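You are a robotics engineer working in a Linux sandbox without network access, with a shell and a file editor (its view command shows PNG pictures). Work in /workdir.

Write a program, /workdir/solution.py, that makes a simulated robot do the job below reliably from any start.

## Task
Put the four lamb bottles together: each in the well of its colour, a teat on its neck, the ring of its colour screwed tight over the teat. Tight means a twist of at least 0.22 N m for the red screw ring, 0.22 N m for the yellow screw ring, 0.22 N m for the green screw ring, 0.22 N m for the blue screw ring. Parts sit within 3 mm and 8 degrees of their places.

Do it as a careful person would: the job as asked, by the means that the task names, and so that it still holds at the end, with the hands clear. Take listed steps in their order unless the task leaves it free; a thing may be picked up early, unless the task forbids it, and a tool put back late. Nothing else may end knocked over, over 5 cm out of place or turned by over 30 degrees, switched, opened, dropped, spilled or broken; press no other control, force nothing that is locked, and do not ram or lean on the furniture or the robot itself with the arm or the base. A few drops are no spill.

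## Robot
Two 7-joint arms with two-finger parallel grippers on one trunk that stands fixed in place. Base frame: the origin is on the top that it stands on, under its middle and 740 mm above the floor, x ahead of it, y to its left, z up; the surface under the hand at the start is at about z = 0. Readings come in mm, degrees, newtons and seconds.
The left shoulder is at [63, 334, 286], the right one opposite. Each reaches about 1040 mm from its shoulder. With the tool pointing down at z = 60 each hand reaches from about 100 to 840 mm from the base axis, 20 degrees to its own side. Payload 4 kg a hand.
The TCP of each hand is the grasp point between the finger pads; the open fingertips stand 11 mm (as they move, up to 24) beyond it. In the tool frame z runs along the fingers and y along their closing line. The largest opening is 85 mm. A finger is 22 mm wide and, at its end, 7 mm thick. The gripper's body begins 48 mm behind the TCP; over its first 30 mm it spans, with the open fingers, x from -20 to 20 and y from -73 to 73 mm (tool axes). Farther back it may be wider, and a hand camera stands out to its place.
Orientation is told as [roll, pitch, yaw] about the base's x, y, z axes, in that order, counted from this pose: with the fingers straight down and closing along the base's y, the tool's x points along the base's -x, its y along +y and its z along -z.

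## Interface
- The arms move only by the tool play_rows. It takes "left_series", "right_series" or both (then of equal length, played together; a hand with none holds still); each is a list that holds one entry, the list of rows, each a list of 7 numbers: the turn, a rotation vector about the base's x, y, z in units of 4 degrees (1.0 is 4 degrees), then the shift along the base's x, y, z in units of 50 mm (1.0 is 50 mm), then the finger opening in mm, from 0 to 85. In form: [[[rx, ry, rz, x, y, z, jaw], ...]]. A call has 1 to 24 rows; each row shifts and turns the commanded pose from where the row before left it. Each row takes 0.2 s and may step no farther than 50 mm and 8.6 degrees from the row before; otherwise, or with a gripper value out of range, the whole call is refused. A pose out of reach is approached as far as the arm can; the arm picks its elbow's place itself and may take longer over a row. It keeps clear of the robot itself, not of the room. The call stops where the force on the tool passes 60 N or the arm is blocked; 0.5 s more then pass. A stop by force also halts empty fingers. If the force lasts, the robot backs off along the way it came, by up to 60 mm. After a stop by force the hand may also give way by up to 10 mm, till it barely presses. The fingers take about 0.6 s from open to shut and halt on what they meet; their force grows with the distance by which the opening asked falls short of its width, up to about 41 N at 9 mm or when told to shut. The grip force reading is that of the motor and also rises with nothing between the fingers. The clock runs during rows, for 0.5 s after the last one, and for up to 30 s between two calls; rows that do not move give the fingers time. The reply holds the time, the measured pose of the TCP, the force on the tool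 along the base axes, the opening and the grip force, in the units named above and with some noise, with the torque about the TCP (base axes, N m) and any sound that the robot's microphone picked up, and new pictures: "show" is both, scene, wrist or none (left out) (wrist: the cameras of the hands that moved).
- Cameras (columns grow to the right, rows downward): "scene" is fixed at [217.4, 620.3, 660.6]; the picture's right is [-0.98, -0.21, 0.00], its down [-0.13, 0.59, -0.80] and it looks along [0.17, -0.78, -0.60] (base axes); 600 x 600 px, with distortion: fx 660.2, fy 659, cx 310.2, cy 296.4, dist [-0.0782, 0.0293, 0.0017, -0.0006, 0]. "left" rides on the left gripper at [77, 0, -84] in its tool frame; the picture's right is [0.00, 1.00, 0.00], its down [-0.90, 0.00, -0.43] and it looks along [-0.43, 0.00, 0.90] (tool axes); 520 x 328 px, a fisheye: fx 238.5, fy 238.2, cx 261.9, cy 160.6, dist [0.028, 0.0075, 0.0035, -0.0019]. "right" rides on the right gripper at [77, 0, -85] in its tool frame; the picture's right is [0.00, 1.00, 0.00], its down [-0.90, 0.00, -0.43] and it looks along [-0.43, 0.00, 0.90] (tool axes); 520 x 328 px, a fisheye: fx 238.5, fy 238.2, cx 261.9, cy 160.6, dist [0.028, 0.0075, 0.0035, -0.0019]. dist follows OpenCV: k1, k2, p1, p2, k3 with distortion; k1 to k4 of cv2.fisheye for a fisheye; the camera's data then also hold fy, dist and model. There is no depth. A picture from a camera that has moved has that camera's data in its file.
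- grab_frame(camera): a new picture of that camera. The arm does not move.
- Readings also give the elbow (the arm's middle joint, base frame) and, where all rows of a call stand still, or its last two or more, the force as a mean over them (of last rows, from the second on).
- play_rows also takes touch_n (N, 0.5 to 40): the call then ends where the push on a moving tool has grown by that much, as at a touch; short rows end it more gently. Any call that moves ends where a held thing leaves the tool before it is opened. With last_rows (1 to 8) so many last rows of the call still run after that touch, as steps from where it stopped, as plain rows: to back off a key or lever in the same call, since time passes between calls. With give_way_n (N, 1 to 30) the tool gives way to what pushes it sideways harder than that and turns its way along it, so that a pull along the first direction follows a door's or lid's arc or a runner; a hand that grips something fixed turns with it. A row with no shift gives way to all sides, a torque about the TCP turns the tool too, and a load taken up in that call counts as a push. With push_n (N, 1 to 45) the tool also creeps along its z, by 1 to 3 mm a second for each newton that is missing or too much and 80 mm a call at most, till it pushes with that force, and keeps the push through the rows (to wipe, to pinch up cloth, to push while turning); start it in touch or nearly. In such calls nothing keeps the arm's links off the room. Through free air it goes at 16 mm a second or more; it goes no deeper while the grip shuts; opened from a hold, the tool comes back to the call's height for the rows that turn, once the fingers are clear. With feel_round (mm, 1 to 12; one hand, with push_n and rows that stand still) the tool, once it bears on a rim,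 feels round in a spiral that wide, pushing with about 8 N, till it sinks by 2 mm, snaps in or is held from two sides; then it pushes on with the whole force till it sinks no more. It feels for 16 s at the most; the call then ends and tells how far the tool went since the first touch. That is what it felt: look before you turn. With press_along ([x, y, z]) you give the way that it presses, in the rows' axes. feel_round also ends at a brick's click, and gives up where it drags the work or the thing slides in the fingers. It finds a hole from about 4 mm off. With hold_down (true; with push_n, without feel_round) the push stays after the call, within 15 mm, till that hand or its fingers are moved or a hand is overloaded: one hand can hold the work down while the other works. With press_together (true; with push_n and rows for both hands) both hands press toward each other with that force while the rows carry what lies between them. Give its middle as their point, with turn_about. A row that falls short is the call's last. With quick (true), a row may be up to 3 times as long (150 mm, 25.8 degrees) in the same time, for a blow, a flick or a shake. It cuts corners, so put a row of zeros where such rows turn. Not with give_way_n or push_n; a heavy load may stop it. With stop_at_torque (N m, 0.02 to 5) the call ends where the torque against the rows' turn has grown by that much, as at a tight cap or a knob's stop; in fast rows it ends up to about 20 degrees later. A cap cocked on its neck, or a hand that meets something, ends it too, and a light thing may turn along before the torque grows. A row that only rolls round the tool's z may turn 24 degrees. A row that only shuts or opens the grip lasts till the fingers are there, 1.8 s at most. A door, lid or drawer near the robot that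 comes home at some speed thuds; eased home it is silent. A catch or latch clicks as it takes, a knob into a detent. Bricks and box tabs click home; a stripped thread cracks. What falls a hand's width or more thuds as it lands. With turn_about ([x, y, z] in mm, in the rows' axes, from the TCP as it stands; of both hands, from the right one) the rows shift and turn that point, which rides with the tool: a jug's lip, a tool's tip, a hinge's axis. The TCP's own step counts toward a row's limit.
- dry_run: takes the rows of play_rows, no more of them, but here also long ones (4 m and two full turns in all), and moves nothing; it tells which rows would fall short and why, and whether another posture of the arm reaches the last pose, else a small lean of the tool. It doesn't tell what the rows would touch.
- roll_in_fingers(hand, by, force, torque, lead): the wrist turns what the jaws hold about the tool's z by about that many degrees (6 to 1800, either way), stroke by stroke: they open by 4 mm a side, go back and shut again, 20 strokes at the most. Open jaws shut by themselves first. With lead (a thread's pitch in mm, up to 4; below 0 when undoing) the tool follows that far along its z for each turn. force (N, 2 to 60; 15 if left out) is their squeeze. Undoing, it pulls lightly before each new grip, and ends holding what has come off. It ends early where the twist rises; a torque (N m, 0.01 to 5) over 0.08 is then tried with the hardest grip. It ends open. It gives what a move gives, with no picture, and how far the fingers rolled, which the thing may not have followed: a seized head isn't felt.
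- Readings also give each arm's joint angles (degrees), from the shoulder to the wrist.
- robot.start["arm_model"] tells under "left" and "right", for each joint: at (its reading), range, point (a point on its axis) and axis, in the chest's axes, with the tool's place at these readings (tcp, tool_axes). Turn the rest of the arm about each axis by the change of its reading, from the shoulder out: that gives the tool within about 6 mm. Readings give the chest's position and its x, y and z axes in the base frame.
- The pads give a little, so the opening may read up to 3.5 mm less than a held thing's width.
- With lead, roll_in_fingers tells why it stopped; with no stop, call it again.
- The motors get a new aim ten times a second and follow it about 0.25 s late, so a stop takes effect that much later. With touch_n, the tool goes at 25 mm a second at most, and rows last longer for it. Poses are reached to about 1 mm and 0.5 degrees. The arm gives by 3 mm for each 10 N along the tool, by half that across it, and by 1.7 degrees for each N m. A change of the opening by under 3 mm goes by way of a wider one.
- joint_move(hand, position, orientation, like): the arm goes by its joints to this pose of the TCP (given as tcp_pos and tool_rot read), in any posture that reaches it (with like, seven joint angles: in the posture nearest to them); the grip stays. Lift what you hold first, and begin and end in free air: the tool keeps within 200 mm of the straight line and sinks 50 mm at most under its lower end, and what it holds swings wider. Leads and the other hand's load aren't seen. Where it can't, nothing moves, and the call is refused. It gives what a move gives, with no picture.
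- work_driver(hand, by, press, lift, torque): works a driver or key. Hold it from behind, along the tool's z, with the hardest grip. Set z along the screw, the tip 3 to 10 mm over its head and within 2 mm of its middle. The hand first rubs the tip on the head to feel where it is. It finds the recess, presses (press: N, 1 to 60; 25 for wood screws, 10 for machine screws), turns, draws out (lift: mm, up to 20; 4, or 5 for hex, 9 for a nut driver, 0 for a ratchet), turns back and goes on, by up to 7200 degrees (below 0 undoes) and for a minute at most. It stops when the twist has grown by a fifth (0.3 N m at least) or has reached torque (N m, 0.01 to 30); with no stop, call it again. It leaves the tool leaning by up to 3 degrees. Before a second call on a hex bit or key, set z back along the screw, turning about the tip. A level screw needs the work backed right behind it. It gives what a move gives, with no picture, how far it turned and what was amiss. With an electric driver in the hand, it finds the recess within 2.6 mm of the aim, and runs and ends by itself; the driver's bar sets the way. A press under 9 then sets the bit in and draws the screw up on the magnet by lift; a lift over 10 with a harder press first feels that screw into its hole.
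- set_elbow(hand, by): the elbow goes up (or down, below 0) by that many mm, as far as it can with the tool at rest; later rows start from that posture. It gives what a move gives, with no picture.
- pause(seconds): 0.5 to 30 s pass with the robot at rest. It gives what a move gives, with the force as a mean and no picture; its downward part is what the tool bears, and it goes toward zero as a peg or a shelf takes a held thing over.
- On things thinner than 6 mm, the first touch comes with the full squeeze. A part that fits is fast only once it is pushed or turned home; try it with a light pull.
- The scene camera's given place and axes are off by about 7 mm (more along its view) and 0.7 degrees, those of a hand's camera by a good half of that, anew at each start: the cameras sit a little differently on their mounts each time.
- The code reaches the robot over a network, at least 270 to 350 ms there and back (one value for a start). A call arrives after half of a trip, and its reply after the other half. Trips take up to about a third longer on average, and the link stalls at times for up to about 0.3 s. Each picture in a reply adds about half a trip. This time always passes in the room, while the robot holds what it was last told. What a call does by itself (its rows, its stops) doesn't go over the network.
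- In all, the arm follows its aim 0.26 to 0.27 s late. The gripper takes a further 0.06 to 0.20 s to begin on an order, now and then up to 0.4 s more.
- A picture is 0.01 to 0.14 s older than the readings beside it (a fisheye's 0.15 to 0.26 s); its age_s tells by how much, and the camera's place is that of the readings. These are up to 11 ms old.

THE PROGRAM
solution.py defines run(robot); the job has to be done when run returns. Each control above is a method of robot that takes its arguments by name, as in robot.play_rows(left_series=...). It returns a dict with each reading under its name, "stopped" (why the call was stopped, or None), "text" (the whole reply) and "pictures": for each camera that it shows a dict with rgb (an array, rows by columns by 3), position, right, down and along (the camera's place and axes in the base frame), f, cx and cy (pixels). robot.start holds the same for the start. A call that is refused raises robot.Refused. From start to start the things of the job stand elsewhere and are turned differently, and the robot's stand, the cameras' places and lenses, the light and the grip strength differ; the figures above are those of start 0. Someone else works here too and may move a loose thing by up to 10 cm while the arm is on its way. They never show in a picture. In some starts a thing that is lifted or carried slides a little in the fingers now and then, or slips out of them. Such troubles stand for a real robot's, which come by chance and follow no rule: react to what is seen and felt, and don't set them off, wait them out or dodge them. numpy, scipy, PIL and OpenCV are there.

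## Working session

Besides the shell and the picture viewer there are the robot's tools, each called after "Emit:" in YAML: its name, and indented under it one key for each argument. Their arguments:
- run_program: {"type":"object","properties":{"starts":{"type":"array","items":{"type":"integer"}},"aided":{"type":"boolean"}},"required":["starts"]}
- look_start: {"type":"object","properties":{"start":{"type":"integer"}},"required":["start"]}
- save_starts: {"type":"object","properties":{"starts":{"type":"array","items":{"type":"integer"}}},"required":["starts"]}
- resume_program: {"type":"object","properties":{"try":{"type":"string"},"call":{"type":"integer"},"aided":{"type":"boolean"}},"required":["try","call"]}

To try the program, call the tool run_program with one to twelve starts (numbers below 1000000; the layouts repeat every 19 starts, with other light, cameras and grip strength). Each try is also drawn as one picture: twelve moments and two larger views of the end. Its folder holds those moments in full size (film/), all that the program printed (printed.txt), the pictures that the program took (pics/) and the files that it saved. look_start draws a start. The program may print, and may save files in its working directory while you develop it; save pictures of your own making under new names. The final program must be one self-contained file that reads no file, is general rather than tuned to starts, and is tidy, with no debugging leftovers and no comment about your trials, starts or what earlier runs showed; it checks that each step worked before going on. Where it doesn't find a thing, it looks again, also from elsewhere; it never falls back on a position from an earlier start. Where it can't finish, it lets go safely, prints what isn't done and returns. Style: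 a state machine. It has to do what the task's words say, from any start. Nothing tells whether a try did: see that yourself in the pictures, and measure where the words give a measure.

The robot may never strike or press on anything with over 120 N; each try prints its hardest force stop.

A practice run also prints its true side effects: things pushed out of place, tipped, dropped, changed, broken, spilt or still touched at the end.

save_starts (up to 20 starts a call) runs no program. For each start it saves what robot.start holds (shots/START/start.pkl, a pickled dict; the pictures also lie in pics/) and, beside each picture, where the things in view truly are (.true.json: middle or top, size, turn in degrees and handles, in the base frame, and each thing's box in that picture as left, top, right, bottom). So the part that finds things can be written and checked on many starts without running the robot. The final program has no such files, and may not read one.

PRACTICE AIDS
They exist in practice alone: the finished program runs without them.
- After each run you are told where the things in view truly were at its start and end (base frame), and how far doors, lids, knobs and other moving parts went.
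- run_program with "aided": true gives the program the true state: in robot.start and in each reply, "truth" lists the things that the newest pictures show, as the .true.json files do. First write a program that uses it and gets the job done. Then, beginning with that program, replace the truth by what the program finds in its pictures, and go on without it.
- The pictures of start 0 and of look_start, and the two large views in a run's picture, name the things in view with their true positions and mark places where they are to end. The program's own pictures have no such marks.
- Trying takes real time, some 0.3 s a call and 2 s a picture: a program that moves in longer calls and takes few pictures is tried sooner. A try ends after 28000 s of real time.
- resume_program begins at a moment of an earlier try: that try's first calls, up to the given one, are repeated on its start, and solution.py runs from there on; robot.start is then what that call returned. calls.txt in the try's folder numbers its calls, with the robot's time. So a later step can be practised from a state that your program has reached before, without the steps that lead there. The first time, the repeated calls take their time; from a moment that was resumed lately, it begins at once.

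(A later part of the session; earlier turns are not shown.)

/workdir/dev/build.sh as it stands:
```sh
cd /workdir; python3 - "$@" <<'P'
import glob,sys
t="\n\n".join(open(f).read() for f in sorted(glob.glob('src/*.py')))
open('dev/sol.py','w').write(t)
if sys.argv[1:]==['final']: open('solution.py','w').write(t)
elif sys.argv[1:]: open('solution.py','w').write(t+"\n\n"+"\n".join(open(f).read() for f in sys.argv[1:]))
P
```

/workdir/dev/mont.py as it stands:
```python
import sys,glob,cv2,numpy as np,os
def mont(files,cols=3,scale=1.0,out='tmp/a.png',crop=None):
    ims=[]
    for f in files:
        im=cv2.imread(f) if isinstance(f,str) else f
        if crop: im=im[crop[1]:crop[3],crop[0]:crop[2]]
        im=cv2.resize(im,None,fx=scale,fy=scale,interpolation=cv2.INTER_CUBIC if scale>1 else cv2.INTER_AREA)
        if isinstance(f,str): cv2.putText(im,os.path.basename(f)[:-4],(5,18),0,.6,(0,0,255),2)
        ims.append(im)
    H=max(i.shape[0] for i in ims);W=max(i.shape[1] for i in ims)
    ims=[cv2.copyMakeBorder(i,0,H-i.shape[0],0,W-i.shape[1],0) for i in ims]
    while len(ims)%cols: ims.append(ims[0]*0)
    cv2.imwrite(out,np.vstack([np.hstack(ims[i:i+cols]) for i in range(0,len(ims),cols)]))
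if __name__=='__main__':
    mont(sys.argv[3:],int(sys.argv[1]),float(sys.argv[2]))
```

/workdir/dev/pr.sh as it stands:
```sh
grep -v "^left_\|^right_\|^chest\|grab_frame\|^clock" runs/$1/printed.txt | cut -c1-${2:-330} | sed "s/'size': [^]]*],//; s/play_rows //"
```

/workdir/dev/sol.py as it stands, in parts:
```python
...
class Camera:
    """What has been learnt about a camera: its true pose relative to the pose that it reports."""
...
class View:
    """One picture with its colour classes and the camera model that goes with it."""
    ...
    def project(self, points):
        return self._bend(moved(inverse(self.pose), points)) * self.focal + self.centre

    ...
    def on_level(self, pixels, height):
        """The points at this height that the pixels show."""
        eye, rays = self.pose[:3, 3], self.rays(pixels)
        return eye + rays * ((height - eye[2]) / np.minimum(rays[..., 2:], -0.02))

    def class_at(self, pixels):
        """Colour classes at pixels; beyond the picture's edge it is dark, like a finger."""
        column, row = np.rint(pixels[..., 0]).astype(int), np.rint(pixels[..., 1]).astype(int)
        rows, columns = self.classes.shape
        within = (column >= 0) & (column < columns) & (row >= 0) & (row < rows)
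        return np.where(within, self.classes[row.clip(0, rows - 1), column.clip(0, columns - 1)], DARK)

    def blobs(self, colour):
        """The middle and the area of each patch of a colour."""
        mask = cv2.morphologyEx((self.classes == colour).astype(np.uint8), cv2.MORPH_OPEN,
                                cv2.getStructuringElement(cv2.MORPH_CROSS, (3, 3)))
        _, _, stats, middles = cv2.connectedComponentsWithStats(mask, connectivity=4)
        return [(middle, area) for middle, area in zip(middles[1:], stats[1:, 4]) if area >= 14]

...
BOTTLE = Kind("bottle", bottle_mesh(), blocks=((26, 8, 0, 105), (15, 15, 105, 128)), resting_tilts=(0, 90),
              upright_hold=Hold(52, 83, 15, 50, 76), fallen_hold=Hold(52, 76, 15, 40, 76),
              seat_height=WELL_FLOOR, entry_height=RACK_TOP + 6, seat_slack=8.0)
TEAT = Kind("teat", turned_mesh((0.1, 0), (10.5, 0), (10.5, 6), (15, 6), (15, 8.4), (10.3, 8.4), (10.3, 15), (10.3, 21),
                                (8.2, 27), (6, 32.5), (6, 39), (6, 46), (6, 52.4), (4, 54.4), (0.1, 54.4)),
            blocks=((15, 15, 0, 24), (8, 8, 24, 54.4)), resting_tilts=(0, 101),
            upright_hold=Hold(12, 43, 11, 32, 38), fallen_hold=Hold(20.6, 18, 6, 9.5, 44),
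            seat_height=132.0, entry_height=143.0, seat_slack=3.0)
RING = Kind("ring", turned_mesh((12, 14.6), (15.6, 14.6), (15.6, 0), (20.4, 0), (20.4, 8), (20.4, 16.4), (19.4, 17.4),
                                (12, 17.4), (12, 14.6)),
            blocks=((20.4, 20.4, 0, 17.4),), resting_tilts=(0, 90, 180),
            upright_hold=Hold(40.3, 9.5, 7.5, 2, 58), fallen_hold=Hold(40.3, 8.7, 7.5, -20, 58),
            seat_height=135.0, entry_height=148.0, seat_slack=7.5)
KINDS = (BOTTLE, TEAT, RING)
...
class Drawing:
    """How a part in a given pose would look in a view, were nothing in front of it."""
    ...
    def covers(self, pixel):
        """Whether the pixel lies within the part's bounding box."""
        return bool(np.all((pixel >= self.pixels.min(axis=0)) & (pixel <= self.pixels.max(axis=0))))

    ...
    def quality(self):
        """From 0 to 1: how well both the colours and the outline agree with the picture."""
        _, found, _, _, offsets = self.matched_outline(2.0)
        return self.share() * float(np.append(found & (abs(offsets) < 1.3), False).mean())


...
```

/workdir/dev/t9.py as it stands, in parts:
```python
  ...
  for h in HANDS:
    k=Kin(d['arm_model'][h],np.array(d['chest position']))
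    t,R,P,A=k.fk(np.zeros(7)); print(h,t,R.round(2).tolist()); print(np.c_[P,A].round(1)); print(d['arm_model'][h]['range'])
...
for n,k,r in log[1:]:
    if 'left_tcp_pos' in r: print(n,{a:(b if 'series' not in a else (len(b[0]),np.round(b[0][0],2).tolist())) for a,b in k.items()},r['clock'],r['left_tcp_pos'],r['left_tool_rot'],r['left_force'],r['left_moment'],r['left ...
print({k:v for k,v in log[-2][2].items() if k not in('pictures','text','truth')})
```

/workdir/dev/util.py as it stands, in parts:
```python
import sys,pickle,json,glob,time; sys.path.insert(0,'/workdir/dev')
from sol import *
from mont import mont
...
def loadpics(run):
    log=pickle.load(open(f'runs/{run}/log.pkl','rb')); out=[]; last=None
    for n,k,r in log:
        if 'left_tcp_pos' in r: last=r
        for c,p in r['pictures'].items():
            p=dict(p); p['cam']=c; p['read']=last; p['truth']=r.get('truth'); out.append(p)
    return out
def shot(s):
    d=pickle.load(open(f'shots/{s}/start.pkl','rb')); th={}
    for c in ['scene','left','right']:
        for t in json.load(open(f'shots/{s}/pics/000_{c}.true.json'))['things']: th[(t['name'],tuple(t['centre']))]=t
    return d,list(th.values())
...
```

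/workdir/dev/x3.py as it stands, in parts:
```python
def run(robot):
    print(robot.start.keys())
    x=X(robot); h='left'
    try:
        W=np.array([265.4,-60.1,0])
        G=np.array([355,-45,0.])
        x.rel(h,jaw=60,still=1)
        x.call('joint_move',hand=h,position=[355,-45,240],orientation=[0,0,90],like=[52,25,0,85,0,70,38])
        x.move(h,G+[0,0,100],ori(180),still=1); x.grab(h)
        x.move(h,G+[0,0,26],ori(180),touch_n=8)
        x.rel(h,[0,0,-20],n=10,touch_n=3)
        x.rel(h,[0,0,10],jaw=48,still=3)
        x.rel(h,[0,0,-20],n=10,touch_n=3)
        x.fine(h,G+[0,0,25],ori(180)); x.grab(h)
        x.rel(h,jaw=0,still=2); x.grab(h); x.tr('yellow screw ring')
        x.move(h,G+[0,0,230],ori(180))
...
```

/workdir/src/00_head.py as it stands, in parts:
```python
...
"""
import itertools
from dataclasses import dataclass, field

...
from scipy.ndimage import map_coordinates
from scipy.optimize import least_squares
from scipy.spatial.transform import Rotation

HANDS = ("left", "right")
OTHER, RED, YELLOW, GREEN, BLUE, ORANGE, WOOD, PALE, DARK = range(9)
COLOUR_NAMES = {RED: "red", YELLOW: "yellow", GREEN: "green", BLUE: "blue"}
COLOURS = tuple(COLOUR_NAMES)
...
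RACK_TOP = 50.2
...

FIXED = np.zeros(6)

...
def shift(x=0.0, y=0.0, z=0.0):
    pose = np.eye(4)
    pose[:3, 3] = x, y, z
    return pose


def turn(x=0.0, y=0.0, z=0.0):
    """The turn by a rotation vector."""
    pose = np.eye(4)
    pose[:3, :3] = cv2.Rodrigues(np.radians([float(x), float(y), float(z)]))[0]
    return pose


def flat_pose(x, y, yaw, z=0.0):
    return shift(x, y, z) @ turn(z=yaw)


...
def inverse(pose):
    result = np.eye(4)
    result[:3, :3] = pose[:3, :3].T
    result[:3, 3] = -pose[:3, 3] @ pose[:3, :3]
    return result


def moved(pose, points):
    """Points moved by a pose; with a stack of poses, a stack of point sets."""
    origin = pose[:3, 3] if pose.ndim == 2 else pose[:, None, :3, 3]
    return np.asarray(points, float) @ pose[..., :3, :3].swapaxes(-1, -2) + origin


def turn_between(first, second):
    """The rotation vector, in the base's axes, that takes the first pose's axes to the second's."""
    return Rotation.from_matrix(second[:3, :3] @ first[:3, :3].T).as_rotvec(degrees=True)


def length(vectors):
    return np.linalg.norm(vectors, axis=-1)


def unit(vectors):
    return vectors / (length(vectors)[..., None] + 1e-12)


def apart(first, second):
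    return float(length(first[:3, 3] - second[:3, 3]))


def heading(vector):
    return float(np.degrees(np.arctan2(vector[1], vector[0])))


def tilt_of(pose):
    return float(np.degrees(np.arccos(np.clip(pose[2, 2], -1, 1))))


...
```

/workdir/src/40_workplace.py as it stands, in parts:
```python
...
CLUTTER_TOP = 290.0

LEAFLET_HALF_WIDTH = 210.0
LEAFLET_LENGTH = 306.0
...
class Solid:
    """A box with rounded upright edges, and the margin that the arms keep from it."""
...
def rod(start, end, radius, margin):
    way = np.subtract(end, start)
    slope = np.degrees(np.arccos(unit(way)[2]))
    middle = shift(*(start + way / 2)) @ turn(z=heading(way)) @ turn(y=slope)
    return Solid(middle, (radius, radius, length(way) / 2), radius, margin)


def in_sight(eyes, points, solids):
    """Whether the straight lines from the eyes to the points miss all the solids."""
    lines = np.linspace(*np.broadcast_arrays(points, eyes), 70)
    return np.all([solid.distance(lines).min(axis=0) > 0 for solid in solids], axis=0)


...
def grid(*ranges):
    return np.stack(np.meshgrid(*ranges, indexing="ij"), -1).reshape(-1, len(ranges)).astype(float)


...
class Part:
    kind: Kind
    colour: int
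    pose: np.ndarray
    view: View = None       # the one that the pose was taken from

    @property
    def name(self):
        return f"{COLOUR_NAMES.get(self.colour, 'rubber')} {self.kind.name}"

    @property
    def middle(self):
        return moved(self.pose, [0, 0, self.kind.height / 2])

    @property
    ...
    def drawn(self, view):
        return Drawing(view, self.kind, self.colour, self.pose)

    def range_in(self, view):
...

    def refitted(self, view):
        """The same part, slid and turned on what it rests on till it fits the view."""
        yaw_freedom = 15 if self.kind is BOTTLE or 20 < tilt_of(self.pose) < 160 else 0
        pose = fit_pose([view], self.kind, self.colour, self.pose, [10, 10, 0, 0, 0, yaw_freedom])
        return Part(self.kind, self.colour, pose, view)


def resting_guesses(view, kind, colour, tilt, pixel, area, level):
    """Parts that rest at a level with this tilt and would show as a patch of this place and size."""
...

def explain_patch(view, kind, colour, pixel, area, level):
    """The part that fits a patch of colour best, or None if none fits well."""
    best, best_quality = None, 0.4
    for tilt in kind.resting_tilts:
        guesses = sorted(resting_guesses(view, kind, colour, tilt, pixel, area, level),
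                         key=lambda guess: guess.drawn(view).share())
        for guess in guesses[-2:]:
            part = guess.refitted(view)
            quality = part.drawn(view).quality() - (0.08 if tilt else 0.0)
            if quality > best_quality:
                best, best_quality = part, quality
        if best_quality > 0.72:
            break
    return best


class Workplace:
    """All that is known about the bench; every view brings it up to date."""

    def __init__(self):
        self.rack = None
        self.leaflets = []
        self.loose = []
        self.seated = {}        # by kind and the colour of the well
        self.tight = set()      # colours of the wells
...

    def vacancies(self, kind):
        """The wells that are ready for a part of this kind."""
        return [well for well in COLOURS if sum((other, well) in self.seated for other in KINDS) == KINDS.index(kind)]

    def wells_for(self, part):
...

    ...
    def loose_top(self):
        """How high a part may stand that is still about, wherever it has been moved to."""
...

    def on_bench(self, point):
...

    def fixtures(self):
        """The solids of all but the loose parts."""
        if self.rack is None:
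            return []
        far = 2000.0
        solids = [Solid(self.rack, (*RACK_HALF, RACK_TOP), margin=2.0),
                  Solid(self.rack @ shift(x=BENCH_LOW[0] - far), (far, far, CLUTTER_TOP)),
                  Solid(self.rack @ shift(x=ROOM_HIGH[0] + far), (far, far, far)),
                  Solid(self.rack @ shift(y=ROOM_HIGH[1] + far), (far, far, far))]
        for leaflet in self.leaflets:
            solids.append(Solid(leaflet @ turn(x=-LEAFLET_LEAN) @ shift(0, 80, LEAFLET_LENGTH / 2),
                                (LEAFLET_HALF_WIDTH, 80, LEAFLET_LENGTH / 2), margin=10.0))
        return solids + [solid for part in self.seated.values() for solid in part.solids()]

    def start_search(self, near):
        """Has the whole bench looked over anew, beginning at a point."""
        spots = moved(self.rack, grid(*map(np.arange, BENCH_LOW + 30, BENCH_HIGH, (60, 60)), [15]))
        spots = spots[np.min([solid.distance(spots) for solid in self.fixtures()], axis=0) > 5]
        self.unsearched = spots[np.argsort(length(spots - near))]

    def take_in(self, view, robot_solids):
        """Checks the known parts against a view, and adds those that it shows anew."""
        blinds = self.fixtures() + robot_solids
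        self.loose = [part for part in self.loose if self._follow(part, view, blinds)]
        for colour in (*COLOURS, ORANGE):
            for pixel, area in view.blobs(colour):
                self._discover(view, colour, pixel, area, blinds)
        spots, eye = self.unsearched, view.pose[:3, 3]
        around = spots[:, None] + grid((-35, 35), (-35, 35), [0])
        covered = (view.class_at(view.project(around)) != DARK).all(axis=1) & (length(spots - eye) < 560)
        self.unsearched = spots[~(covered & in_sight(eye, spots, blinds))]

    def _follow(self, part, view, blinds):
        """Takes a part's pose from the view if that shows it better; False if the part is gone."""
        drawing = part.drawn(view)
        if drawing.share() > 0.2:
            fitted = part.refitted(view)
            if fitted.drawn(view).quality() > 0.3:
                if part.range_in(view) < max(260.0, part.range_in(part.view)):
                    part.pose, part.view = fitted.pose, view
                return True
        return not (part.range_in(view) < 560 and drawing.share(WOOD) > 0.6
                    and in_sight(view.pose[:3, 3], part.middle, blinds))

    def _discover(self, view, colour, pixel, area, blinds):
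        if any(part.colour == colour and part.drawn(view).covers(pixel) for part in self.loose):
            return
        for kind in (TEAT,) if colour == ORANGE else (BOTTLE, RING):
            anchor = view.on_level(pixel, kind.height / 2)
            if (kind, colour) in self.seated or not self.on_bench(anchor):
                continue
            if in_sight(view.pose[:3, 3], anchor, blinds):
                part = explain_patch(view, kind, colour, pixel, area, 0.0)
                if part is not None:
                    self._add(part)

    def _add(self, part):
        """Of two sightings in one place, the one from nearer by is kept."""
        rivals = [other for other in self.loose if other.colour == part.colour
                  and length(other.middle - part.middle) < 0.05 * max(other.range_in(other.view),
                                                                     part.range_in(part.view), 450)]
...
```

```bash
cd /workdir && python3 - <<'E'
p='/workdir/src/40_workplace.py'; t=open(p).read()
a=t.index('def explain_patch'); b=t.index('class Workplace')
t=t[:a]+'''def explain_patch(view, colour, pixel, area, level):
    """The parts that could make a patch of colour, fitted to it; the fallen ones only if need be."""
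    kinds = (TEAT,) if colour == ORANGE else (BOTTLE, RING)
    fits = []
    for tilt, kind in sorted(((tilt, kind) for kind in kinds for tilt in kind.resting_tilts), key=lambda way: way[0]):
        guesses = sorted(resting_guesses(view, kind, colour, tilt, pixel, area, level),
                         key=lambda guess: guess.drawn(view).share())
        fits += [guess.refitted(view) for guess in guesses[-2:]]
        if any(fit.quality > CERTAIN for fit in fits):
            break
    return fits


def best_fit(parts, least_quality):
    return max((part for part in parts if part.quality > least_quality), key=lambda part: part.quality, default=None)


'''+t[b:]
a=t.index('    def take_in')
t=t[:a]+'''    def take_in(self, view, robot_solids):
        """Checks the known parts against a view, and adds those that it shows anew."""
        eye, blinds = view.pose[:3, 3], self.fixtures() + robot_solids
        patches = [(colour, *blob) for colour in (*COLOURS, ORANGE) for blob in view.blobs(colour)]
        patches.sort(key=lambda patch: -patch[2])
        known, self.loose = self.loose, []
        for part in known:
            self._add(self._followed(part, view, patches, blinds))
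        for colour, pixel, area in patches:
            anchor = view.on_level(pixel, 20.0)
            explained = any(part.colour == colour and part.drawn(view).covers(pixel) for part in self.loose)
            if not explained and self.on_bench(anchor) and in_sight(eye, anchor, blinds):
                self._add(best_fit(explain_patch(view, colour, pixel, area, 0.0), LIKELY))
        spots = self.unsearched
        around = spots[:, None] + grid((-35, 35), (-35, 35), [0])
        covered = (view.class_at(view.project(around)) != DARK).all(axis=1) & (length(spots - eye) < SIGHT_RANGE)
        self.unsearched = spots[~(covered & in_sight(eye, spots, blinds))]

    @staticmethod
    def _followed(part, view, patches, blinds):
        """The part as it is known after this view; None if the view shows bare wood in its place."""
        drawing = part.drawn(view)
        if drawing.share() > 0.2 and part.range_in(view) < max(CLOSE_RANGE, part.range_in(part.view)):
            fits = [part.refitted(view)]
            for colour, pixel, area in patches:
                if fits[0].quality < CERTAIN and colour == part.colour and drawing.covers(pixel):
                    fits += explain_patch(view, colour, pixel, area, 0.0)
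            if best_fit(fits, POSSIBLE) is not None:
                return best_fit(fits, POSSIBLE)
        gone = (part.range_in(view) < SIGHT_RANGE and drawing.share(WOOD) > 0.6
                and in_sight(view.pose[:3, 3], part.middle, blinds))
        return None if gone else part

    def _add(self, part):
        """Of two sightings in one place, the one from nearer by is kept."""
        if part is None or (part.kind, part.colour) in self.seated:
            return
        sight = part.range_in(part.view)
        rivals = [other for other in self.loose if other.colour == part.colour
                  and length(other.middle - part.middle) < 0.05 * max(other.range_in(other.view), sight, 450)]
        if all(sight < other.range_in(other.view) for other in rivals):
            self.loose = [other for other in self.loose if other not in rivals] + [part]
'''
t=t.replace('''    view: View = None       # the one that the pose was taken from
''','''    view: View = None       # the one that the pose was taken from
    quality: float = 0.0    # of the fit to that view
''')
t=t.replace('''        return Part(self.kind, self.colour, pose, view)
''','''        doubt = 0.0 if self.upright else 0.1
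        return Part(self.kind, self.colour, pose, view, Drawing(view, self.kind, self.colour, pose).quality() - doubt)
''')
t=t.replace('''LEAFLET_HALF_WIDTH = 210.0''','''CLOSE_RANGE, SIGHT_RANGE = 300.0, 560.0
POSSIBLE, LIKELY, CERTAIN = 0.3, 0.4, 0.65    # qualities of a fit

LEAFLET_HALF_WIDTH = 210.0''')
open(p,'w').write(t)
E
cat > src/50_arm.py <<'E'
# ---------------------------------------------------------------------------------------------
# The arms: their build, and how they are driven
# ---------------------------------------------------------------------------------------------

UPPER_ARM, FOREARM, WRIST_TO_TCP = 420.8, 314.4, 309.5
LINK_RADIUS = 47.0
PAD_HALF_WIDTH = 11.0
JOINT_LOW = np.array([-170.0, -120.0, -170.0, 10.0, -160.0, 3.0, -160.0])
JOINT_HIGH = np.array([170.0, 120.0, 170.0, 143.5, 160.0, 112.0, 160.0])
CAMERA_IN_TOOL = np.array([77.0, 0.0, -84.0])
WIDE_OPEN = 85.0
ROW_TURN, ROW_SHIFT, ROWS_A_CALL = 4.0, 50.0, 24


class Setback(Exception):
    """A step did not go as planned."""


def fingertip_reach(opening):
    """How far the fingertips stand beyond the TCP."""
    return float(np.sqrt(57.15 ** 2 - (opening / 2 - 5.3) ** 2) - 32.7)


def hand_spheres(opening):
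    """Spheres (x, y, z and radius, in the tool's frame) that stand for the hand and its camera."""
    tip, half = fingertip_reach(opening), opening / 2
    finger = np.array([(x, half + 3.5, tip - 4.5, 4.5) for x in (-7, 0, 7)]
                      + [(x, half + 6.5, tip - back, 7.5) for x in (-5, 5) for back in (14, 28)]
                      + [(0, half + 12, tip - 52, 20), (0, 36 + half / 3, -70, 24), (48, 24, -163, 26)])
    body = [(0, 0, -85, 37), (0, 0, -120, 44), (0, 0, -170, 46), (0, 0, -220, 46), (0, 0, -270, 48),
            (88, 0, -105, 29), (55, 0, -135, 22)]
    return np.r_[finger, finger * [1, -1, 1, 1], body]


def tool_pose(yaw, lean):
    """The tool at the origin: pointing down, leant about its closing line, and turned about the vertical."""
    return turn(z=yaw) @ turn(y=180 + lean)


def raised(poses, by):
    poses = np.array(poses)
    poses[..., 2, 3] += by
    return poses


class Link:
    """The connection to the robot, with its latest readings."""

    def __init__(self, robot):
        self.robot = robot
        self.readings = dict(robot.start)

    def call(self, control, **arguments):
        try:
            reply = getattr(self.robot, control)(**arguments)
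        except self.robot.Refused as refusal:
            raise Setback(f"{control} was refused: {refusal}") from refusal
        self.readings.update(reply)
        return reply

    def view(self, camera):
        return View(self.call("grab_frame", camera=camera.name)["pictures"][camera.name], camera)


class Arm:
    def __init__(self, link, hand):
        self.link, self.hand, self.camera = link, hand, Camera(hand)
        side = 1.0 if hand == "left" else -1.0
        self.joint_signs = np.array([-side, 1, side, 1, side, 1, side])
        column, shoulder = link.readings["arm_model"][hand]["point"][:2]
        self.shoulder = np.add(link.readings["chest position"], [*column[:2], shoulder[2]])
        self.jaw = min(self.opening, WIDE_OPEN)
        self.load = None        # the part in the hand, with its pose in the tool's frame

    def _reading(self, name):
        return np.array(self.link.readings[f"{self.hand}_{name}"], float)

    @property
    def pose(self):
        pose = shift(*self._reading("tcp_pos"))
        pose[:3, :3] = Rotation.from_euler("xyz", self._reading("tool_rot"), degrees=True).as_matrix()
        return pose @ turn(y=180)

    @property
    def joints(self):
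        return self._reading("joint angles")

    @property
    def opening(self):
        return float(self._reading("opening"))

    @property
    def twist(self):
        """The torque about the vertical with which the work resists being screwed down."""
        return float(self._reading("moment")[2])

    @property
    def bearing(self):
        """The force with which the work holds the tool up."""
        return float(self._reading("force")[2])

    def forward(self, joints):
        """The elbows, the wrists and the tool's poses for rows of joint angles."""
        angles = np.atleast_2d(joints) * self.joint_signs
        upper = Rotation.from_euler("ZY", angles[:, :2], degrees=True)
        fore = upper * Rotation.from_euler("ZY", angles[:, 2:4], degrees=True)
        tool = fore * Rotation.from_euler("ZYZ", angles[:, 4:] + [0, 0, 180], degrees=True)
        elbows = self.shoulder + upper.apply([0, 0, UPPER_ARM])
        wrists = elbows + fore.apply([0, 0, FOREARM])
        poses = np.tile(np.eye(4), (len(angles), 1, 1))
        poses[:, :3, :3], poses[:, :3, 3] = tool.as_matrix(), wrists + tool.apply([0, 0, WRIST_TO_TCP])
        return elbows, wrists, poses

    def postures(self, poses):
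        """The joint angles for a stack of tool poses, with the elbow up, and which of them are in range."""
        x, y, z = (poses[:, :3, 3] - WRIST_TO_TCP * poses[:, :3, 2] - self.shoulder).T
        cosine = (x ** 2 + y ** 2 + z ** 2 - UPPER_ARM ** 2 - FOREARM ** 2) / (2 * UPPER_ARM * FOREARM)
        bend, swing = np.arccos(cosine.clip(-1, 1)), np.arctan2(y, x)
        lift = np.arctan2(np.hypot(x, y), z) - np.arctan2(FOREARM * np.sin(bend), UPPER_ARM + FOREARM * np.cos(bend))
        fore = Rotation.from_euler("ZY", np.c_[swing, lift + bend]).as_matrix()
        wrist = fore.swapaxes(1, 2) @ poses[:, :3, :3]
        joints = np.degrees(np.c_[swing, lift, 0 * swing, bend, np.arctan2(wrist[:, 1, 2], wrist[:, 0, 2]),
                                  np.arccos(wrist[:, 2, 2].clip(-1, 1)), np.arctan2(-wrist[:, 2, 1], wrist[:, 2, 0])])
        joints *= self.joint_signs
        return joints, np.all((joints > JOINT_LOW) & (joints < JOINT_HIGH), axis=1)

    def move_joints(self, joints):
        pose = self.forward(joints)[2][0]
        orientation = Rotation.from_matrix((pose @ turn(y=180))[:3, :3]).as_euler("xyz", degrees=True)
        reply = self.link.call("joint_move", hand=self.hand, position=pose[:3, 3].tolist(),
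                               orientation=orientation.tolist(), like=joints.tolist())
        self._check_arrival(pose, reply["stopped"])

    def play(self, steps, jaw=None, **options):
        """Plays steps (a shift and a rotation vector each); returns why they were stopped, or None."""
        self.jaw = self.jaw if jaw is None else float(jaw)
        rows = [[*(step[3:] / ROW_TURN).tolist(), *(step[:3] / ROW_SHIFT).tolist(), self.jaw]
                for step in np.array(steps, float)]
        for first in range(0, len(rows), ROWS_A_CALL):
            series = {f"{self.hand}_series": [rows[first:first + ROWS_A_CALL]]}
            stopped = self.link.call("play_rows", **series, **options)["stopped"]
            if stopped:
                return stopped
        return None

    def steps_to(self, pose, stride):
        way = np.r_[pose[:3, 3] - self.pose[:3, 3], turn_between(self.pose, pose)]
        count = int(max(length(way[:3]) / stride, length(way[3:]) / 6.0)) + 1
        return [way / count] * count

    def move_straight(self, pose, stride=25.0, **options):
        self._check_arrival(pose, self.play(self.steps_to(pose, stride), **options))

    def feel_toward(self, pose, force, stride):
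        """Moves straight toward a pose till something is touched; returns whether it was."""
        return self.play(self.steps_to(pose, stride), touch_n=force) is not None

    def set_jaw(self, opening):
        self.play([STILL] * 3, jaw=opening)

    def _check_arrival(self, pose, stopped):
        if stopped or apart(self.pose, pose) > 4 or length(turn_between(self.pose, pose)) > 3:
            raise Setback(f"the {self.hand} hand fell short: {stopped or 'out of reach'}")
E
cat > src/60_plan.py <<'E'
# ---------------------------------------------------------------------------------------------
# Planning: which hand, in which pose, by which way
# ---------------------------------------------------------------------------------------------

YAWS = np.arange(0.0, 360.0, 15.0)
LEANS = (0.0, 12.0, -12.0, 22.0, -22.0, 30.0, -30.0, 38.0, -38.0, 46.0, -46.0)
JOINT_SPEED = 20.0
ROBOT_MARGIN = 12.0
HOVER_GAP = 14.0
SCREW_GRIP_HEIGHT = 129.0       # of the fingertips
LONGEST_STROKE = 240.0

CAMERA_POLE = [Solid(shift(z=22), (50, 50, 22), 50, 5.0), Solid(shift(z=66), (32, 32, 22), 32, 5.0),
               Solid(shift(-17, 0, 96), (88, 26, 10), 0, 8.0), rod((5, 0, 100), (-165, 0, 900), 24, ROBOT_MARGIN)]


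@dataclass
class Option:
    """A pose for a hand to work in, the one above it from which it gets there, and a cost in seconds."""
    arm: Arm
    pose: np.ndarray
    hover: np.ndarray
    joints: np.ndarray
    cost: float


def cheapest(options):
    return min(options, key=lambda option: option.cost, default=None)


def travel_time(first_joints, second_joints):
    return abs(first_joints - second_joints).max(axis=-1) / JOINT_SPEED


def gripping_pose(part, yaw, lean):
    """The tool's pose for gripping a part, with the fingertips above the bench and the part's wide foot."""
    hold = part.hold
    reach = fingertip_reach(hold.width)
    tips = [(x, 0, reach) for x in (-PAD_HALF_WIDTH, PAD_HALF_WIDTH)]
    pose = shift(*moved(part.pose, [0, 0, hold.height])) @ tool_pose(yaw, lean) @ shift(z=hold.inset - reach)
    lowest = moved(inverse(part.pose) @ pose, tips)[:, 2].min()
    pose = shift(*max(hold.lowest - lowest, 0) * part.pose[:3, 2]) @ pose
    return raised(pose, max(part.heights[0] + 2.0 - moved(pose, tips)[:, 2].min(), 0))


def gripping_yaws(part):
    """The yaws in which the fingers close across a part's axis, and on a bottle's flat sides."""
    if 20 < tilt_of(part.pose) < 160:
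        return heading(part.pose[:, 2]) + np.array([0.0, 180.0])
    return heading(part.pose[:, 0]) + np.arange(0.0, 360.0, 90.0) if part.kind is BOTTLE else YAWS


def in_hand(part, pose):
    """The part in the frame of the tool that has gripped it; the pads centre it and set it square."""
    local = inverse(pose) @ part.pose
    slant = heading([local[2, 2], local[0, 2]])
    return Part(part.kind, part.colour, shift(local[0, 3], 0, local[2, 3]) @ turn(y=slant))


def placing_pose(load, point, yaw, tilt=0.0):
    """The tool's pose that puts the foot of its load on a point, with the load's axis at a tilt."""
    pose = shift(*point) @ turn(z=yaw) @ turn(y=tilt)
    return pose @ inverse(load.pose)


def load_spheres(load):
    spheres = []
    for half, corner, low, high in load.kind.blocks:
        radius = min(half, (high - low) / 2, 13.0)
        across = (half - radius) * (1.0 if corner < half else 0.71)
        heights = np.linspace(low + radius, high - radius, int((high - low) / radius / 1.5) + 1)
        middles = np.unique(grid((-across, across), (-across, across), heights), axis=0)
        spheres += [(*middle, radius + 2.0) for middle in moved(load.pose, middles)]
    return np.array(spheres)


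def tool_spheres(opening, load=None):
    return hand_spheres(opening) if load is None else np.r_[hand_spheres(opening), load_spheres(load)]


def undersides(poses, spheres):
    return (moved(poses, spheres[:, :3])[..., 2] - spheres[:, 3]).min(axis=-1)


class Planner:
    def __init__(self, workplace, arms):
        self.workplace, self.arms = workplace, arms
        self.rest_postures = {arm: arm.joints for arm in arms}
        self.failures = []      # options that led to a setback

    def other(self, arm):
        return self.arms[1 - self.arms.index(arm)]

    @staticmethod
    def column(arm):
        return rod(arm.shoulder * [1, 1, 0], arm.shoulder + [0, 0, 45], LINK_RADIUS, ROBOT_MARGIN)

    @staticmethod
    def links(arm, joints):
        elbow, wrist, pose = (values[0] for values in arm.forward(joints))
        solids = [Solid(pose @ shift(30, 0, -85), (85, 75, 110), 40, ROBOT_MARGIN)]
        for start, end in ((arm.shoulder, elbow), (elbow, wrist), (wrist, moved(pose, [0, 0, -150]))):
            overhang = unit(end - start) * LINK_RADIUS
            solids.append(rod(start - overhang, end + overhang, LINK_RADIUS + 8, ROBOT_MARGIN))
        return solids

    def robot_solids(self, arm=None):
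        """The robot as the given arm meets it, with the other arm at rest; with no arm, as it is now."""
        postures = ({each: each.joints for each in self.arms} if arm is None
                    else {self.other(arm): self.rest_postures[self.other(arm)]})
        return (CAMERA_POLE + [self.column(each) for each in self.arms]
                + [solid for each, joints in postures.items() for solid in self.links(each, joints)])

    def clearances(self, arm, joints, spheres, ignored=()):
        """For each posture, the least room between the arm and the things round it."""
        elbows, wrists, poses = arm.forward(joints)
        links = np.concatenate([np.linspace(elbows, wrists, 6, axis=1),
                                np.linspace(elbows, arm.shoulder, 7, axis=1)[:, 1:4]], axis=1)
        middles = np.concatenate([moved(poses, spheres[:, :3]), links], axis=1)
        radii = np.r_[spheres[:, 3], np.full(links.shape[1], LINK_RADIUS + 8)]
        solids = self.robot_solids(arm) + self.workplace.fixtures() + self.workplace.part_solids(ignored)
        room = [(solid.distance(middles) - radii).min(axis=1) - solid.margin for solid in solids]
        bulky = radii > 10
        return np.min(room + [(middles[:, bulky, 2] - radii[bulky]).min(axis=1)], axis=0)

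    def options(self, arm, poses, opening, hover_level, ignored=(), load=None):
        """Those of the poses that the arm can come down to from a level, each with its cost."""
        poses, carried = np.array(poses), tool_spheres(opening, load)
        rise = np.maximum(hover_level - undersides(poses, carried), 0.0)
        (low, low_fits), (half, half_fits), (high, high_fits) = (arm.postures(raised(poses, share * rise))
                                                                 for share in (0.0, 0.5, 1.0))
        chosen = np.flatnonzero(low_fits & half_fits & high_fits & (abs(high - low).max(axis=1) < 50))
        if not len(chosen):
            return []
        poses, rise, low, half, high = (values[chosen] for values in (poses, rise, low, half, high))
        room = self.clearances(arm, high, carried, ignored)
        if rise.any():
            room = np.min([room] + [self.clearances(arm, joints, hand_spheres(opening), ignored)
                                    for joints in (low, half)], axis=0)
        spare = np.min([low - JOINT_LOW, JOINT_HIGH - low, high - JOINT_LOW, JOINT_HIGH - high], axis=(0, 2))
        lean = np.degrees(np.arccos(np.clip(-poses[:, 2, 2], -1, 1)))
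        costs = 0.4 * lean + 30 * (1 - room.clip(max=20) / 20) ** 2 + 8 * (1 - spare.clip(max=12) / 12) ** 2
        for failure in self.failures:
            if failure.arm is arm:
                alike = np.einsum("nij,ij->n", poses[:, :3, :3], failure.pose[:3, :3]) > 2.8
                costs += 40 * (alike & (length(poses[:, :3, 3] - failure.pose[:3, 3]) < 40))
        return [Option(arm, pose, raised(pose, by), joints, cost)
                for pose, by, joints, cost, free in zip(poses, rise, high, costs, room > 0) if free]

    def from_here(self, options):
        """The options, with the time that it takes to get to them added to their costs."""
        postures = {arm: arm.joints for arm in self.arms}
        for option in options:
            other = self.other(option.arm)
            option.cost += (travel_time(postures[option.arm], option.joints)
                            + travel_time(postures[other], self.rest_postures[other]))
        return options

    def picks(self, arm, part, lean):
        poses = [gripping_pose(part, yaw, lean) for yaw in gripping_yaws(part)]
        level = max(self.workplace.loose_top(), part.heights[1], RACK_TOP) + HOVER_GAP
        return self.from_here(self.options(arm, poses, part.hold.opening, level, [part]))

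    def seatings(self, arm, load, well):
        seat = self.workplace.seat(load.kind, well)
        yaws = gripping_yaws(Part(load.kind, load.colour, seat))
        poses = [placing_pose(load, seat[:3, 3], yaw) for yaw in yaws]
        tallest = BOTTLE if load.kind is BOTTLE else TEAT
        return self.options(arm, poses, load.kind.upright_hold.opening, tallest.seat_height + tallest.height + HOVER_GAP,
                            self.workplace.stack(well), load)

    def transfers(self, part):
        """The picks after which the same hand can put the part in its place, at the cost of both."""
        options = []
        for arm, lean in itertools.product(self.arms, LEANS):
            if options and 0.8 * abs(lean) > cheapest(options).cost:
                continue
            picks = self.picks(arm, part, lean)
            seatings = [seating for well in self.workplace.wells_for(part) if picks
                        for seating in self.seatings(arm, in_hand(part, picks[0].pose), well)]
            for pick in picks if seatings else ():
                pick.cost += min(seating.cost + travel_time(pick.joints, seating.joints) for seating in seatings)
                options.append(pick)
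        return options

    def stroke(self, ring, well):
        """The middle of the longest stroke by which a hand can turn a seated ring, and that stroke's angle."""
        step, strokes = YAWS[1], []
        grip = Part(RING, ring.colour, shift(*ring.pose[:2, 3], SCREW_GRIP_HEIGHT - RING.upright_hold.lowest))
        for arm, lean in itertools.product(self.arms, LEANS[:5]):
            options = self.from_here(self.options(
                arm, [gripping_pose(grip, yaw, lean) for yaw in YAWS], grip.hold.opening,
                TEAT.seat_height + TEAT.height + HOVER_GAP, self.workplace.stack(well)))
            options.sort(key=lambda option: option.joints[6])
            linked = [length(turn_between(first.pose, second.pose)) < 1.5 * step
                      and abs(first.joints - second.joints).max() < 3 * step
                      for first, second in zip(options, options[1:])]
            for middle, half in itertools.product(range(len(options)), range(2, int(LONGEST_STROKE / step / 2) + 1)):
                if half <= middle < len(options) - half and all(linked[middle - half:middle + half]):
                    angle = 2 * half * step
                    cost = max(option.cost for option in options[middle - half:middle + half + 1]) + 4000 / angle
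                    strokes.append((cost, options[middle], angle))
        return min(strokes, key=lambda stroke: stroke[0], default=(0, None, 0))[1:]

    def viewpoints(self, arm, point, ranges, floor):
        """Poses above a floor from which the arm's camera has a clear view of a point."""
        ahead = unit(np.array([-0.2, 0.0, 1.0]))
        poses = np.array([shift(*point) @ tool_pose(yaw, lean) @ shift(*-(CAMERA_IN_TOOL + distance * ahead))
                          for yaw, lean, distance in grid(YAWS, (0, 15, -15, 30, -30, 45, -45), ranges)])
        poses = poses[undersides(poses, hand_spheres(WIDE_OPEN)) > floor]
        blinds = self.robot_solids(arm) + self.workplace.fixtures()
        poses = poses[in_sight(moved(poses, [CAMERA_IN_TOOL])[:, 0], np.asarray(point, float), blinds)]
        return self.from_here(self.options(arm, poses, WIDE_OPEN, 0.0)) if len(poses) else []

    def choose_rest_postures(self):
        """Each idle arm waits folded up, high above the bench and turned away from the other one."""
        for arm in self.arms:
            outward = np.sign(arm.shoulder[1])
            poses = [shift(*arm.shoulder[:2]) @ turn(z=outward * swing) @ shift(260, 0, CLUTTER_TOP + 70)
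                     @ tool_pose(180 + roll, 0) for swing in range(-30, 76, 15) for roll in (0, 90, -90)]
            options = self.options(arm, poses, WIDE_OPEN, 0.0)
            for option in options:
                option.cost += abs(option.joints[6]) / 100 - outward * option.pose[1, 3] / 30
            if options:
                self.rest_postures[arm] = cheapest(options).joints

    def route(self, arm, goal, floor):
        """The postures by which the arm gets to a goal, clear of everything and above a floor."""
        start, spheres = arm.joints, tool_spheres(arm.opening, arm.load)
        ends = np.array([start, goal])
        end_poses = arm.forward(ends)[2]
        room = min(12.0, self.clearances(arm, ends, spheres).min() - 1.0)
        floor = min(floor, undersides(end_poses, spheres).min() - 3.0)

        @functools.cache
        def free(first, second):
            joints = np.linspace(postures[first], postures[second], 30)
            poses = arm.forward(joints)[2]
            path = poses[:, :3, 3]
            return (length(path - np.linspace(path[0], path[-1], len(path))).max() < 160
                    and path[:, 2].min() > path[[0, -1], 2].min() - 35 and undersides(poses, spheres).min() > floor
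                    and self.clearances(arm, joints, spheres).min() > room)

        above = [raised(pose, by) for pose in end_poses for by in (40, 90, 150, 230)]
        between = [raised(pose, by) for pose in arm.forward(np.linspace(start, goal, 5)[1:-1])[2]
                   for by in (0, 50, 110, 200, 300)]
        stops, fit = arm.postures(np.array(above + between))
        folded = np.linspace(start, goal, 4) * [1, 0, 0, 0, 0, 0, 1] + [0, 0, 0, 100, 0, 80, 0]
        postures = np.r_[ends, stops[fit], folded]
        queue, reached = [(0.0, 0.0, (0,))], set()
        while queue:
            _, time, way = heapq.heappop(queue)
            if way[-1] in reached or len(way) > 1 and not free(*way[-2:]):
                continue
            if way[-1] == 1:
                return postures[list(way[1:])]
            reached.add(way[-1])
            for index, posture in enumerate(postures):
                then = time + 1.5 + travel_time(postures[way[-1]], posture)
                heapq.heappush(queue, (then + travel_time(posture, goal), then, (*way, index)))
        raise Setback(f"there is no free way for the {arm.hand} arm")
E
python3 - <<'E'
p='/workdir/src/00_head.py'; t=open(p).read()
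t=t.replace("import itertools\nfrom dataclasses import dataclass, field","import functools\nimport heapq\nimport itertools\nfrom dataclasses import dataclass")
t=t.replace("FIXED = np.zeros(6)","FIXED = STILL = np.zeros(6)").replace("from scipy.optimize import least_squares\n","")
open(p,'w').write(t)
p='/workdir/src/40_workplace.py'; t=open(p).read()
t=t.replace('''        """The solids of all but the loose parts."""''','''        """The solids of all but the parts."""''')
t=t.replace('''        return solids + [solid for part in self.seated.values() for solid in part.solids()]
''','''        return solids

    def part_solids(self, ignored=()):
        return [solid for part in (*self.loose, *self.seated.values()) if part not in ignored
                for solid in part.solids()]
''')
t=t.replace("self.fixtures() + robot_solids\n","self.fixtures() + self.part_solids(self.loose) + robot_solids\n")
t=t.replace('''    def vacancies(self, kind):
        """The wells that are ready for a part of this kind."""
        return [well for well in COLOURS if sum((other, well) in self.seated for other in KINDS) == KINDS.index(kind)]
''','''    def stack(self, well):
        return [self.seated[kind, well] for kind in KINDS if (kind, well) in self.seated]

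    def vacancies(self, kind):
        """The wells that are ready for a part of this kind."""
        return [well for well in COLOURS if len(self.stack(well)) == KINDS.index(kind)]
''')
open(p,'w').write(t)
E
sed -i 's/^from sol import \*/from sol import *\nfrom scipy.optimize import least_squares/' dev/util.py
sh dev/build.sh; cat > dev/t11.py <<'E'
from util import *
R=pickle.load(open('tmp/racks.pkl','rb'))
R={s:R[s][2] for s in R}
for s,(x,y) in {0:(264,-55),1:(265,-105),2:(265,-305),3:(265,-105),6:(265,-55),7:(265,-55),8:(265,-105),10:(265,-305),11:(215,-55),12:(215,-355),17:(215,-455),18:(265,-205)}.items(): R[s]=flat_pose(x,y,-90)
CN={v:k for k,v in COLOUR_NAMES.items()}
class Fake:
    def __init__(s,d): s.start=d
def setj(arm,q):
    P=arm.forward(q)[2][0]; r=arm.link.readings; r[arm.hand+'_joint angles']=q; r[arm.hand+'_tcp_pos']=P[:3,3]; r[arm.hand+'_tool_rot']=Rotation.from_matrix((P@turn(y=180))[:3,:3]).as_euler('xyz',degrees=True)
def world(s):
    d,th=shot(s); link=Link(Fake(d)); arms=[Arm(link,h) for h in HANDS]
    W=Workplace(); W.rack=R[s]
    for t in th:
        n=t['name'].split(); T=flat_pose(*t['centre'][:2],t['yaw'])
        if n[-1]=='leaflet': W.leaflets.append(T@shift(y=-96))
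        if n[-1] in('bottle','teat','ring'): W.loose.append(Part({'bottle':BOTTLE,'teat':TEAT,'ring':RING}[n[-1]],CN.get(n[0],ORANGE),T))
    P=Planner(W,arms); P.choose_rest_postures()
    for a in arms: setj(a,P.rest_postures[a])
    return W,P,arms
lean=lambda o:np.degrees(np.arcsin(o.pose[2,0]))
def go(P,arm,q,fl):
    o=P.other(arm); T=0
    for a,g in((o,P.rest_postures[o]),(arm,q)):
        if travel_time(a.joints,g)<.01: continue
        try: rt=P.route(a,g,fl)
        except Setback as e: print('   !!',e); rt=[g]
        for x in rt: T+=1.5+travel_time(a.joints,x); setj(a,x)
    return T
def simulate(W,P,arms):
    out=[]; T=0
    for kind in KINDS:
        while True:
            c=[(cheapest(P.transfers(p)),p) for p in W.loose if p.kind is kind and W.wells_for(p)]
            ok=[x for x in c if x[0]]
            if not ok:
                for o,p in c: out.append('!!NO %s %s'%(p.name,p.middle.round()))
                break
            o,p=min(ok,key=lambda x:x[0].cost); a=o.arm; a.link.readings[a.hand+'_opening']=p.hold.opening
            T+=go(P,a,o.joints,W.loose_top()+8); W.loose.remove(p); a.load=in_hand(p,o.pose)
            up=raised(o.pose,max(W.loose_top(),RACK_TOP)+HOVER_GAP); q,f=a.postures(up[None]); setj(a,q[0] if f[0] else o.joints)
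            s,w=min(((s,w) for w in W.wells_for(p) for s in P.from_here(P.seatings(a,a.load,w))),key=lambda x:x[0].cost)
            T+=go(P,a,s.joints,W.loose_top()+8); a.load=None; W.seated[kind,w]=Part(kind,p.colour,W.seat(kind,w))
            out.append('%s%s%s:%d'%(kind.name[0],a.hand[0].upper(),'(%d)'%round(lean(o)) if abs(lean(o))>1 else '',o.cost))
            if kind is RING:
                o,ang=P.stroke(W.seated[kind,w],w)
                if o is None: out.append('!!NOSTROKE')
                else: out.append('[%s%s %d]'%(o.arm.hand[0].upper(),'(%d)'%round(lean(o)) if abs(lean(o))>1 else '',ang)); T+=go(P,o.arm,o.joints,60)
    return out,T
if __name__=='__main__':
  for s in map(int,sys.argv[1:]) if sys.argv[1:] else range(19):
    t0=time.time(); W,P,arms=world(s); rest=[P.rest_postures[a][[0,6]].round() for a in arms]
    out,T=simulate(W,P,arms); print(s,'cpu %d move %d'%(time.time()-t0,T),*rest,' '.join(out),flush=True)
E
OMP_NUM_THREADS=1 python3 dev/t11.py
```

```text
0 cpu 4 move 190 [-75.   0.] [-75.  -0.] bL:7 bL:5 bL:7 bL:8 tL:1 tR:13 tR(-12):20 tL(-22):38 rL:3 [L 240] rL:6 [L 240] rR:12 [R 240] rL(-12):28 [L 240]
1 cpu 4 move 153 [-75.   0.] [-75.  -0.] bL:6 bL:3 bL:5 bL:12 tL:2 tL:5 tL:8 tR:13 rR(12):12 [R 240] rL:15 [L 240] rL(12):12 [L 240] rL(22):30 [L 240]
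2 cpu 4 move 157 [-75.  -0.] [-75.  -0.] bL:8 bL:5 bL(12):13 bR:24 tR:3 tR:4 tR:7 tR(-22):30 rR:7 [R 240] rR:7 [R 240] rR:7 [R 240] rR:13 [R 240]
3 cpu 5 move 155 [-75.   0.] [-75.  -0.] bR:6 bR:3 bR:4 bR:11 tR:3 tR:3 tR:5 tL:28 rR:12 [R 240] rR:8 [R 240] rR:8 [R 240] rR:9 [R 240]
4 cpu 4 move 129 [-75.   0.] [-75.  -0.] bL:6 bL:3 bL:5 bL:5 tL:2 tL:3 tL(-12):16 tR(-30):38 rR:3 [R 240] rR:5 [R 240] rR:3 [R 240] rR:13 [R 240]
5 cpu 4 move 150 [-60.  -0.] [-60.  -0.] bR:3 bR:5 bR:7 bR(12):18 tR:3 tR:4 tR:5 tR(-12):20 rR:3 [R 240] rR:4 [R 240] rL(-12):22 [R 240] rR(-22):30 [R 240]
6 cpu 4 move 180 [-75.   0.] [-75.  -0.] bL:6 bL:4 bR:19 bR:12 tR:5 tR:8 tL:15 tL(-12):18 rL:6 [L 240] rL:5 [L 240] rL:8 [L 240] rL:18 [L 240]
7 cpu 5 move 178 [-75.  -0.] [-75.  -0.] bL:6 bL:4 bL:4 bR(-12):36 tR:2 tR:3 tL:15 tR(-30):43 rR:3 [R 240] rL:14 [L 240] rL:8 [L 240] rL:9 [L 240]
8 cpu 3 move 120 [-75.  -0.] [-75.  -0.] bL:8 bL:8 bR(-12):30 !!NO blue bottle [114.   8.  64.] tR:2 tR:3 tR:5 rR:4 [R 240] rR(-12):16 [R 240] rL(-12):25 [L 240]
9 cpu 4 move 186 [-75.  -0.] [-75.  -0.] bL:6 bL:2 bR:16 bL:27 tL:3 tL:11 tR:12 tR(-22):32 rR:3 [R 240] rR:5 [R 240] rL:13 [L 240] rL(12):21 [L 240]
10 cpu 4 move 176 [-75.   0.] [-75.  -0.] bL:11 bL(12):16 bR:22 bL:35 tL:5 tR:11 tR:6 tR(-22):29 rR:6 [R 240] rR:6 [R 240] rR:6 [R 240] rR(-12):20 [R 240]
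   !! there is no free way for the left arm
11 cpu 4 move 153 [-75.  -0.] [-75.  -0.] bL:7 bL:5 bL:9 bR:20 tR:2 tR:3 tL:15 tL:3 rL:6 [L 240] rL:7 [L 240] rL(22):25 [L 240]
12 cpu 4 move 193 [-75.  -0.] [-75.  -0.] bL:8 bL(12):21 bR:25 bR(-22):32 tR:7 tR:7 tR:9 tR:16 rR:6 [R 240] rL:9 [L 180] rL(12):12 [R(-12) 150] rR:10 [R 240]
13 cpu 4 move 169 [-75.   0.] [-75.  -0.] bL:7 bL:5 bR:18 bR:15 tR:4 tR:7 tL:16 tL(-12):12 rL:4 [L 240] rL:3 [L 240] rR:14 [R 240] rR(-22):25 [R 240]
14 cpu 3 move 129 [-75.  -0.] [ 0. 90.] bL:3 bL(12):15 bL(12):16 bL(12):18 tL:2 tL:2 tL:10 tL(-22):26 rL:5 [L 240] rL:4 [L 240] rL:3 [L 240] rL:10 [L 240]
   !! there is no free way for the left arm
15 cpu 5 move 158 [-75.  -0.] [-75.  -0.] bR:6 bR:5 bR:6 bR(12):22 tR:4 tR:8 tR(-12):23 tL(-12):28 rL:5 [L 240] rL:9 [L 240] rL:11 [L 240] rR:18 [R 240]
16 cpu 4 move 144 [-60.  -0.] [-60.  -0.] bR:3 bR:2 bR:6 bR:8 tR:2 tR:3 tR:4 tR(-30):32 rR:6 [R 240] rL:10 [L 240] rL(22):24 [R 240] rR(-30):35 [R 240]
   !! there is no free way for the left arm
17 cpu 5 move 208 [-75.   0.] [-75.  -0.] bR:7 bL:10 bR:25 bL(22):37 tR:11 tR:3 tR:8 tR:12 rR:6 [R 240] rR:12 [R(-22) 180] rR(-12):16 [L 180] rR(-22):31 [R 240]
18 cpu 5 move 181 [-75.   0.] [-75.  -0.] bL:7 bL:4 bL:15 bR(22):43 tR:4 tR:4 tR:14 tL:14 rL:2 [L 240] rR:13 [R 240] rR:7 [R 240] rR(-22):25 [R 240]
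```

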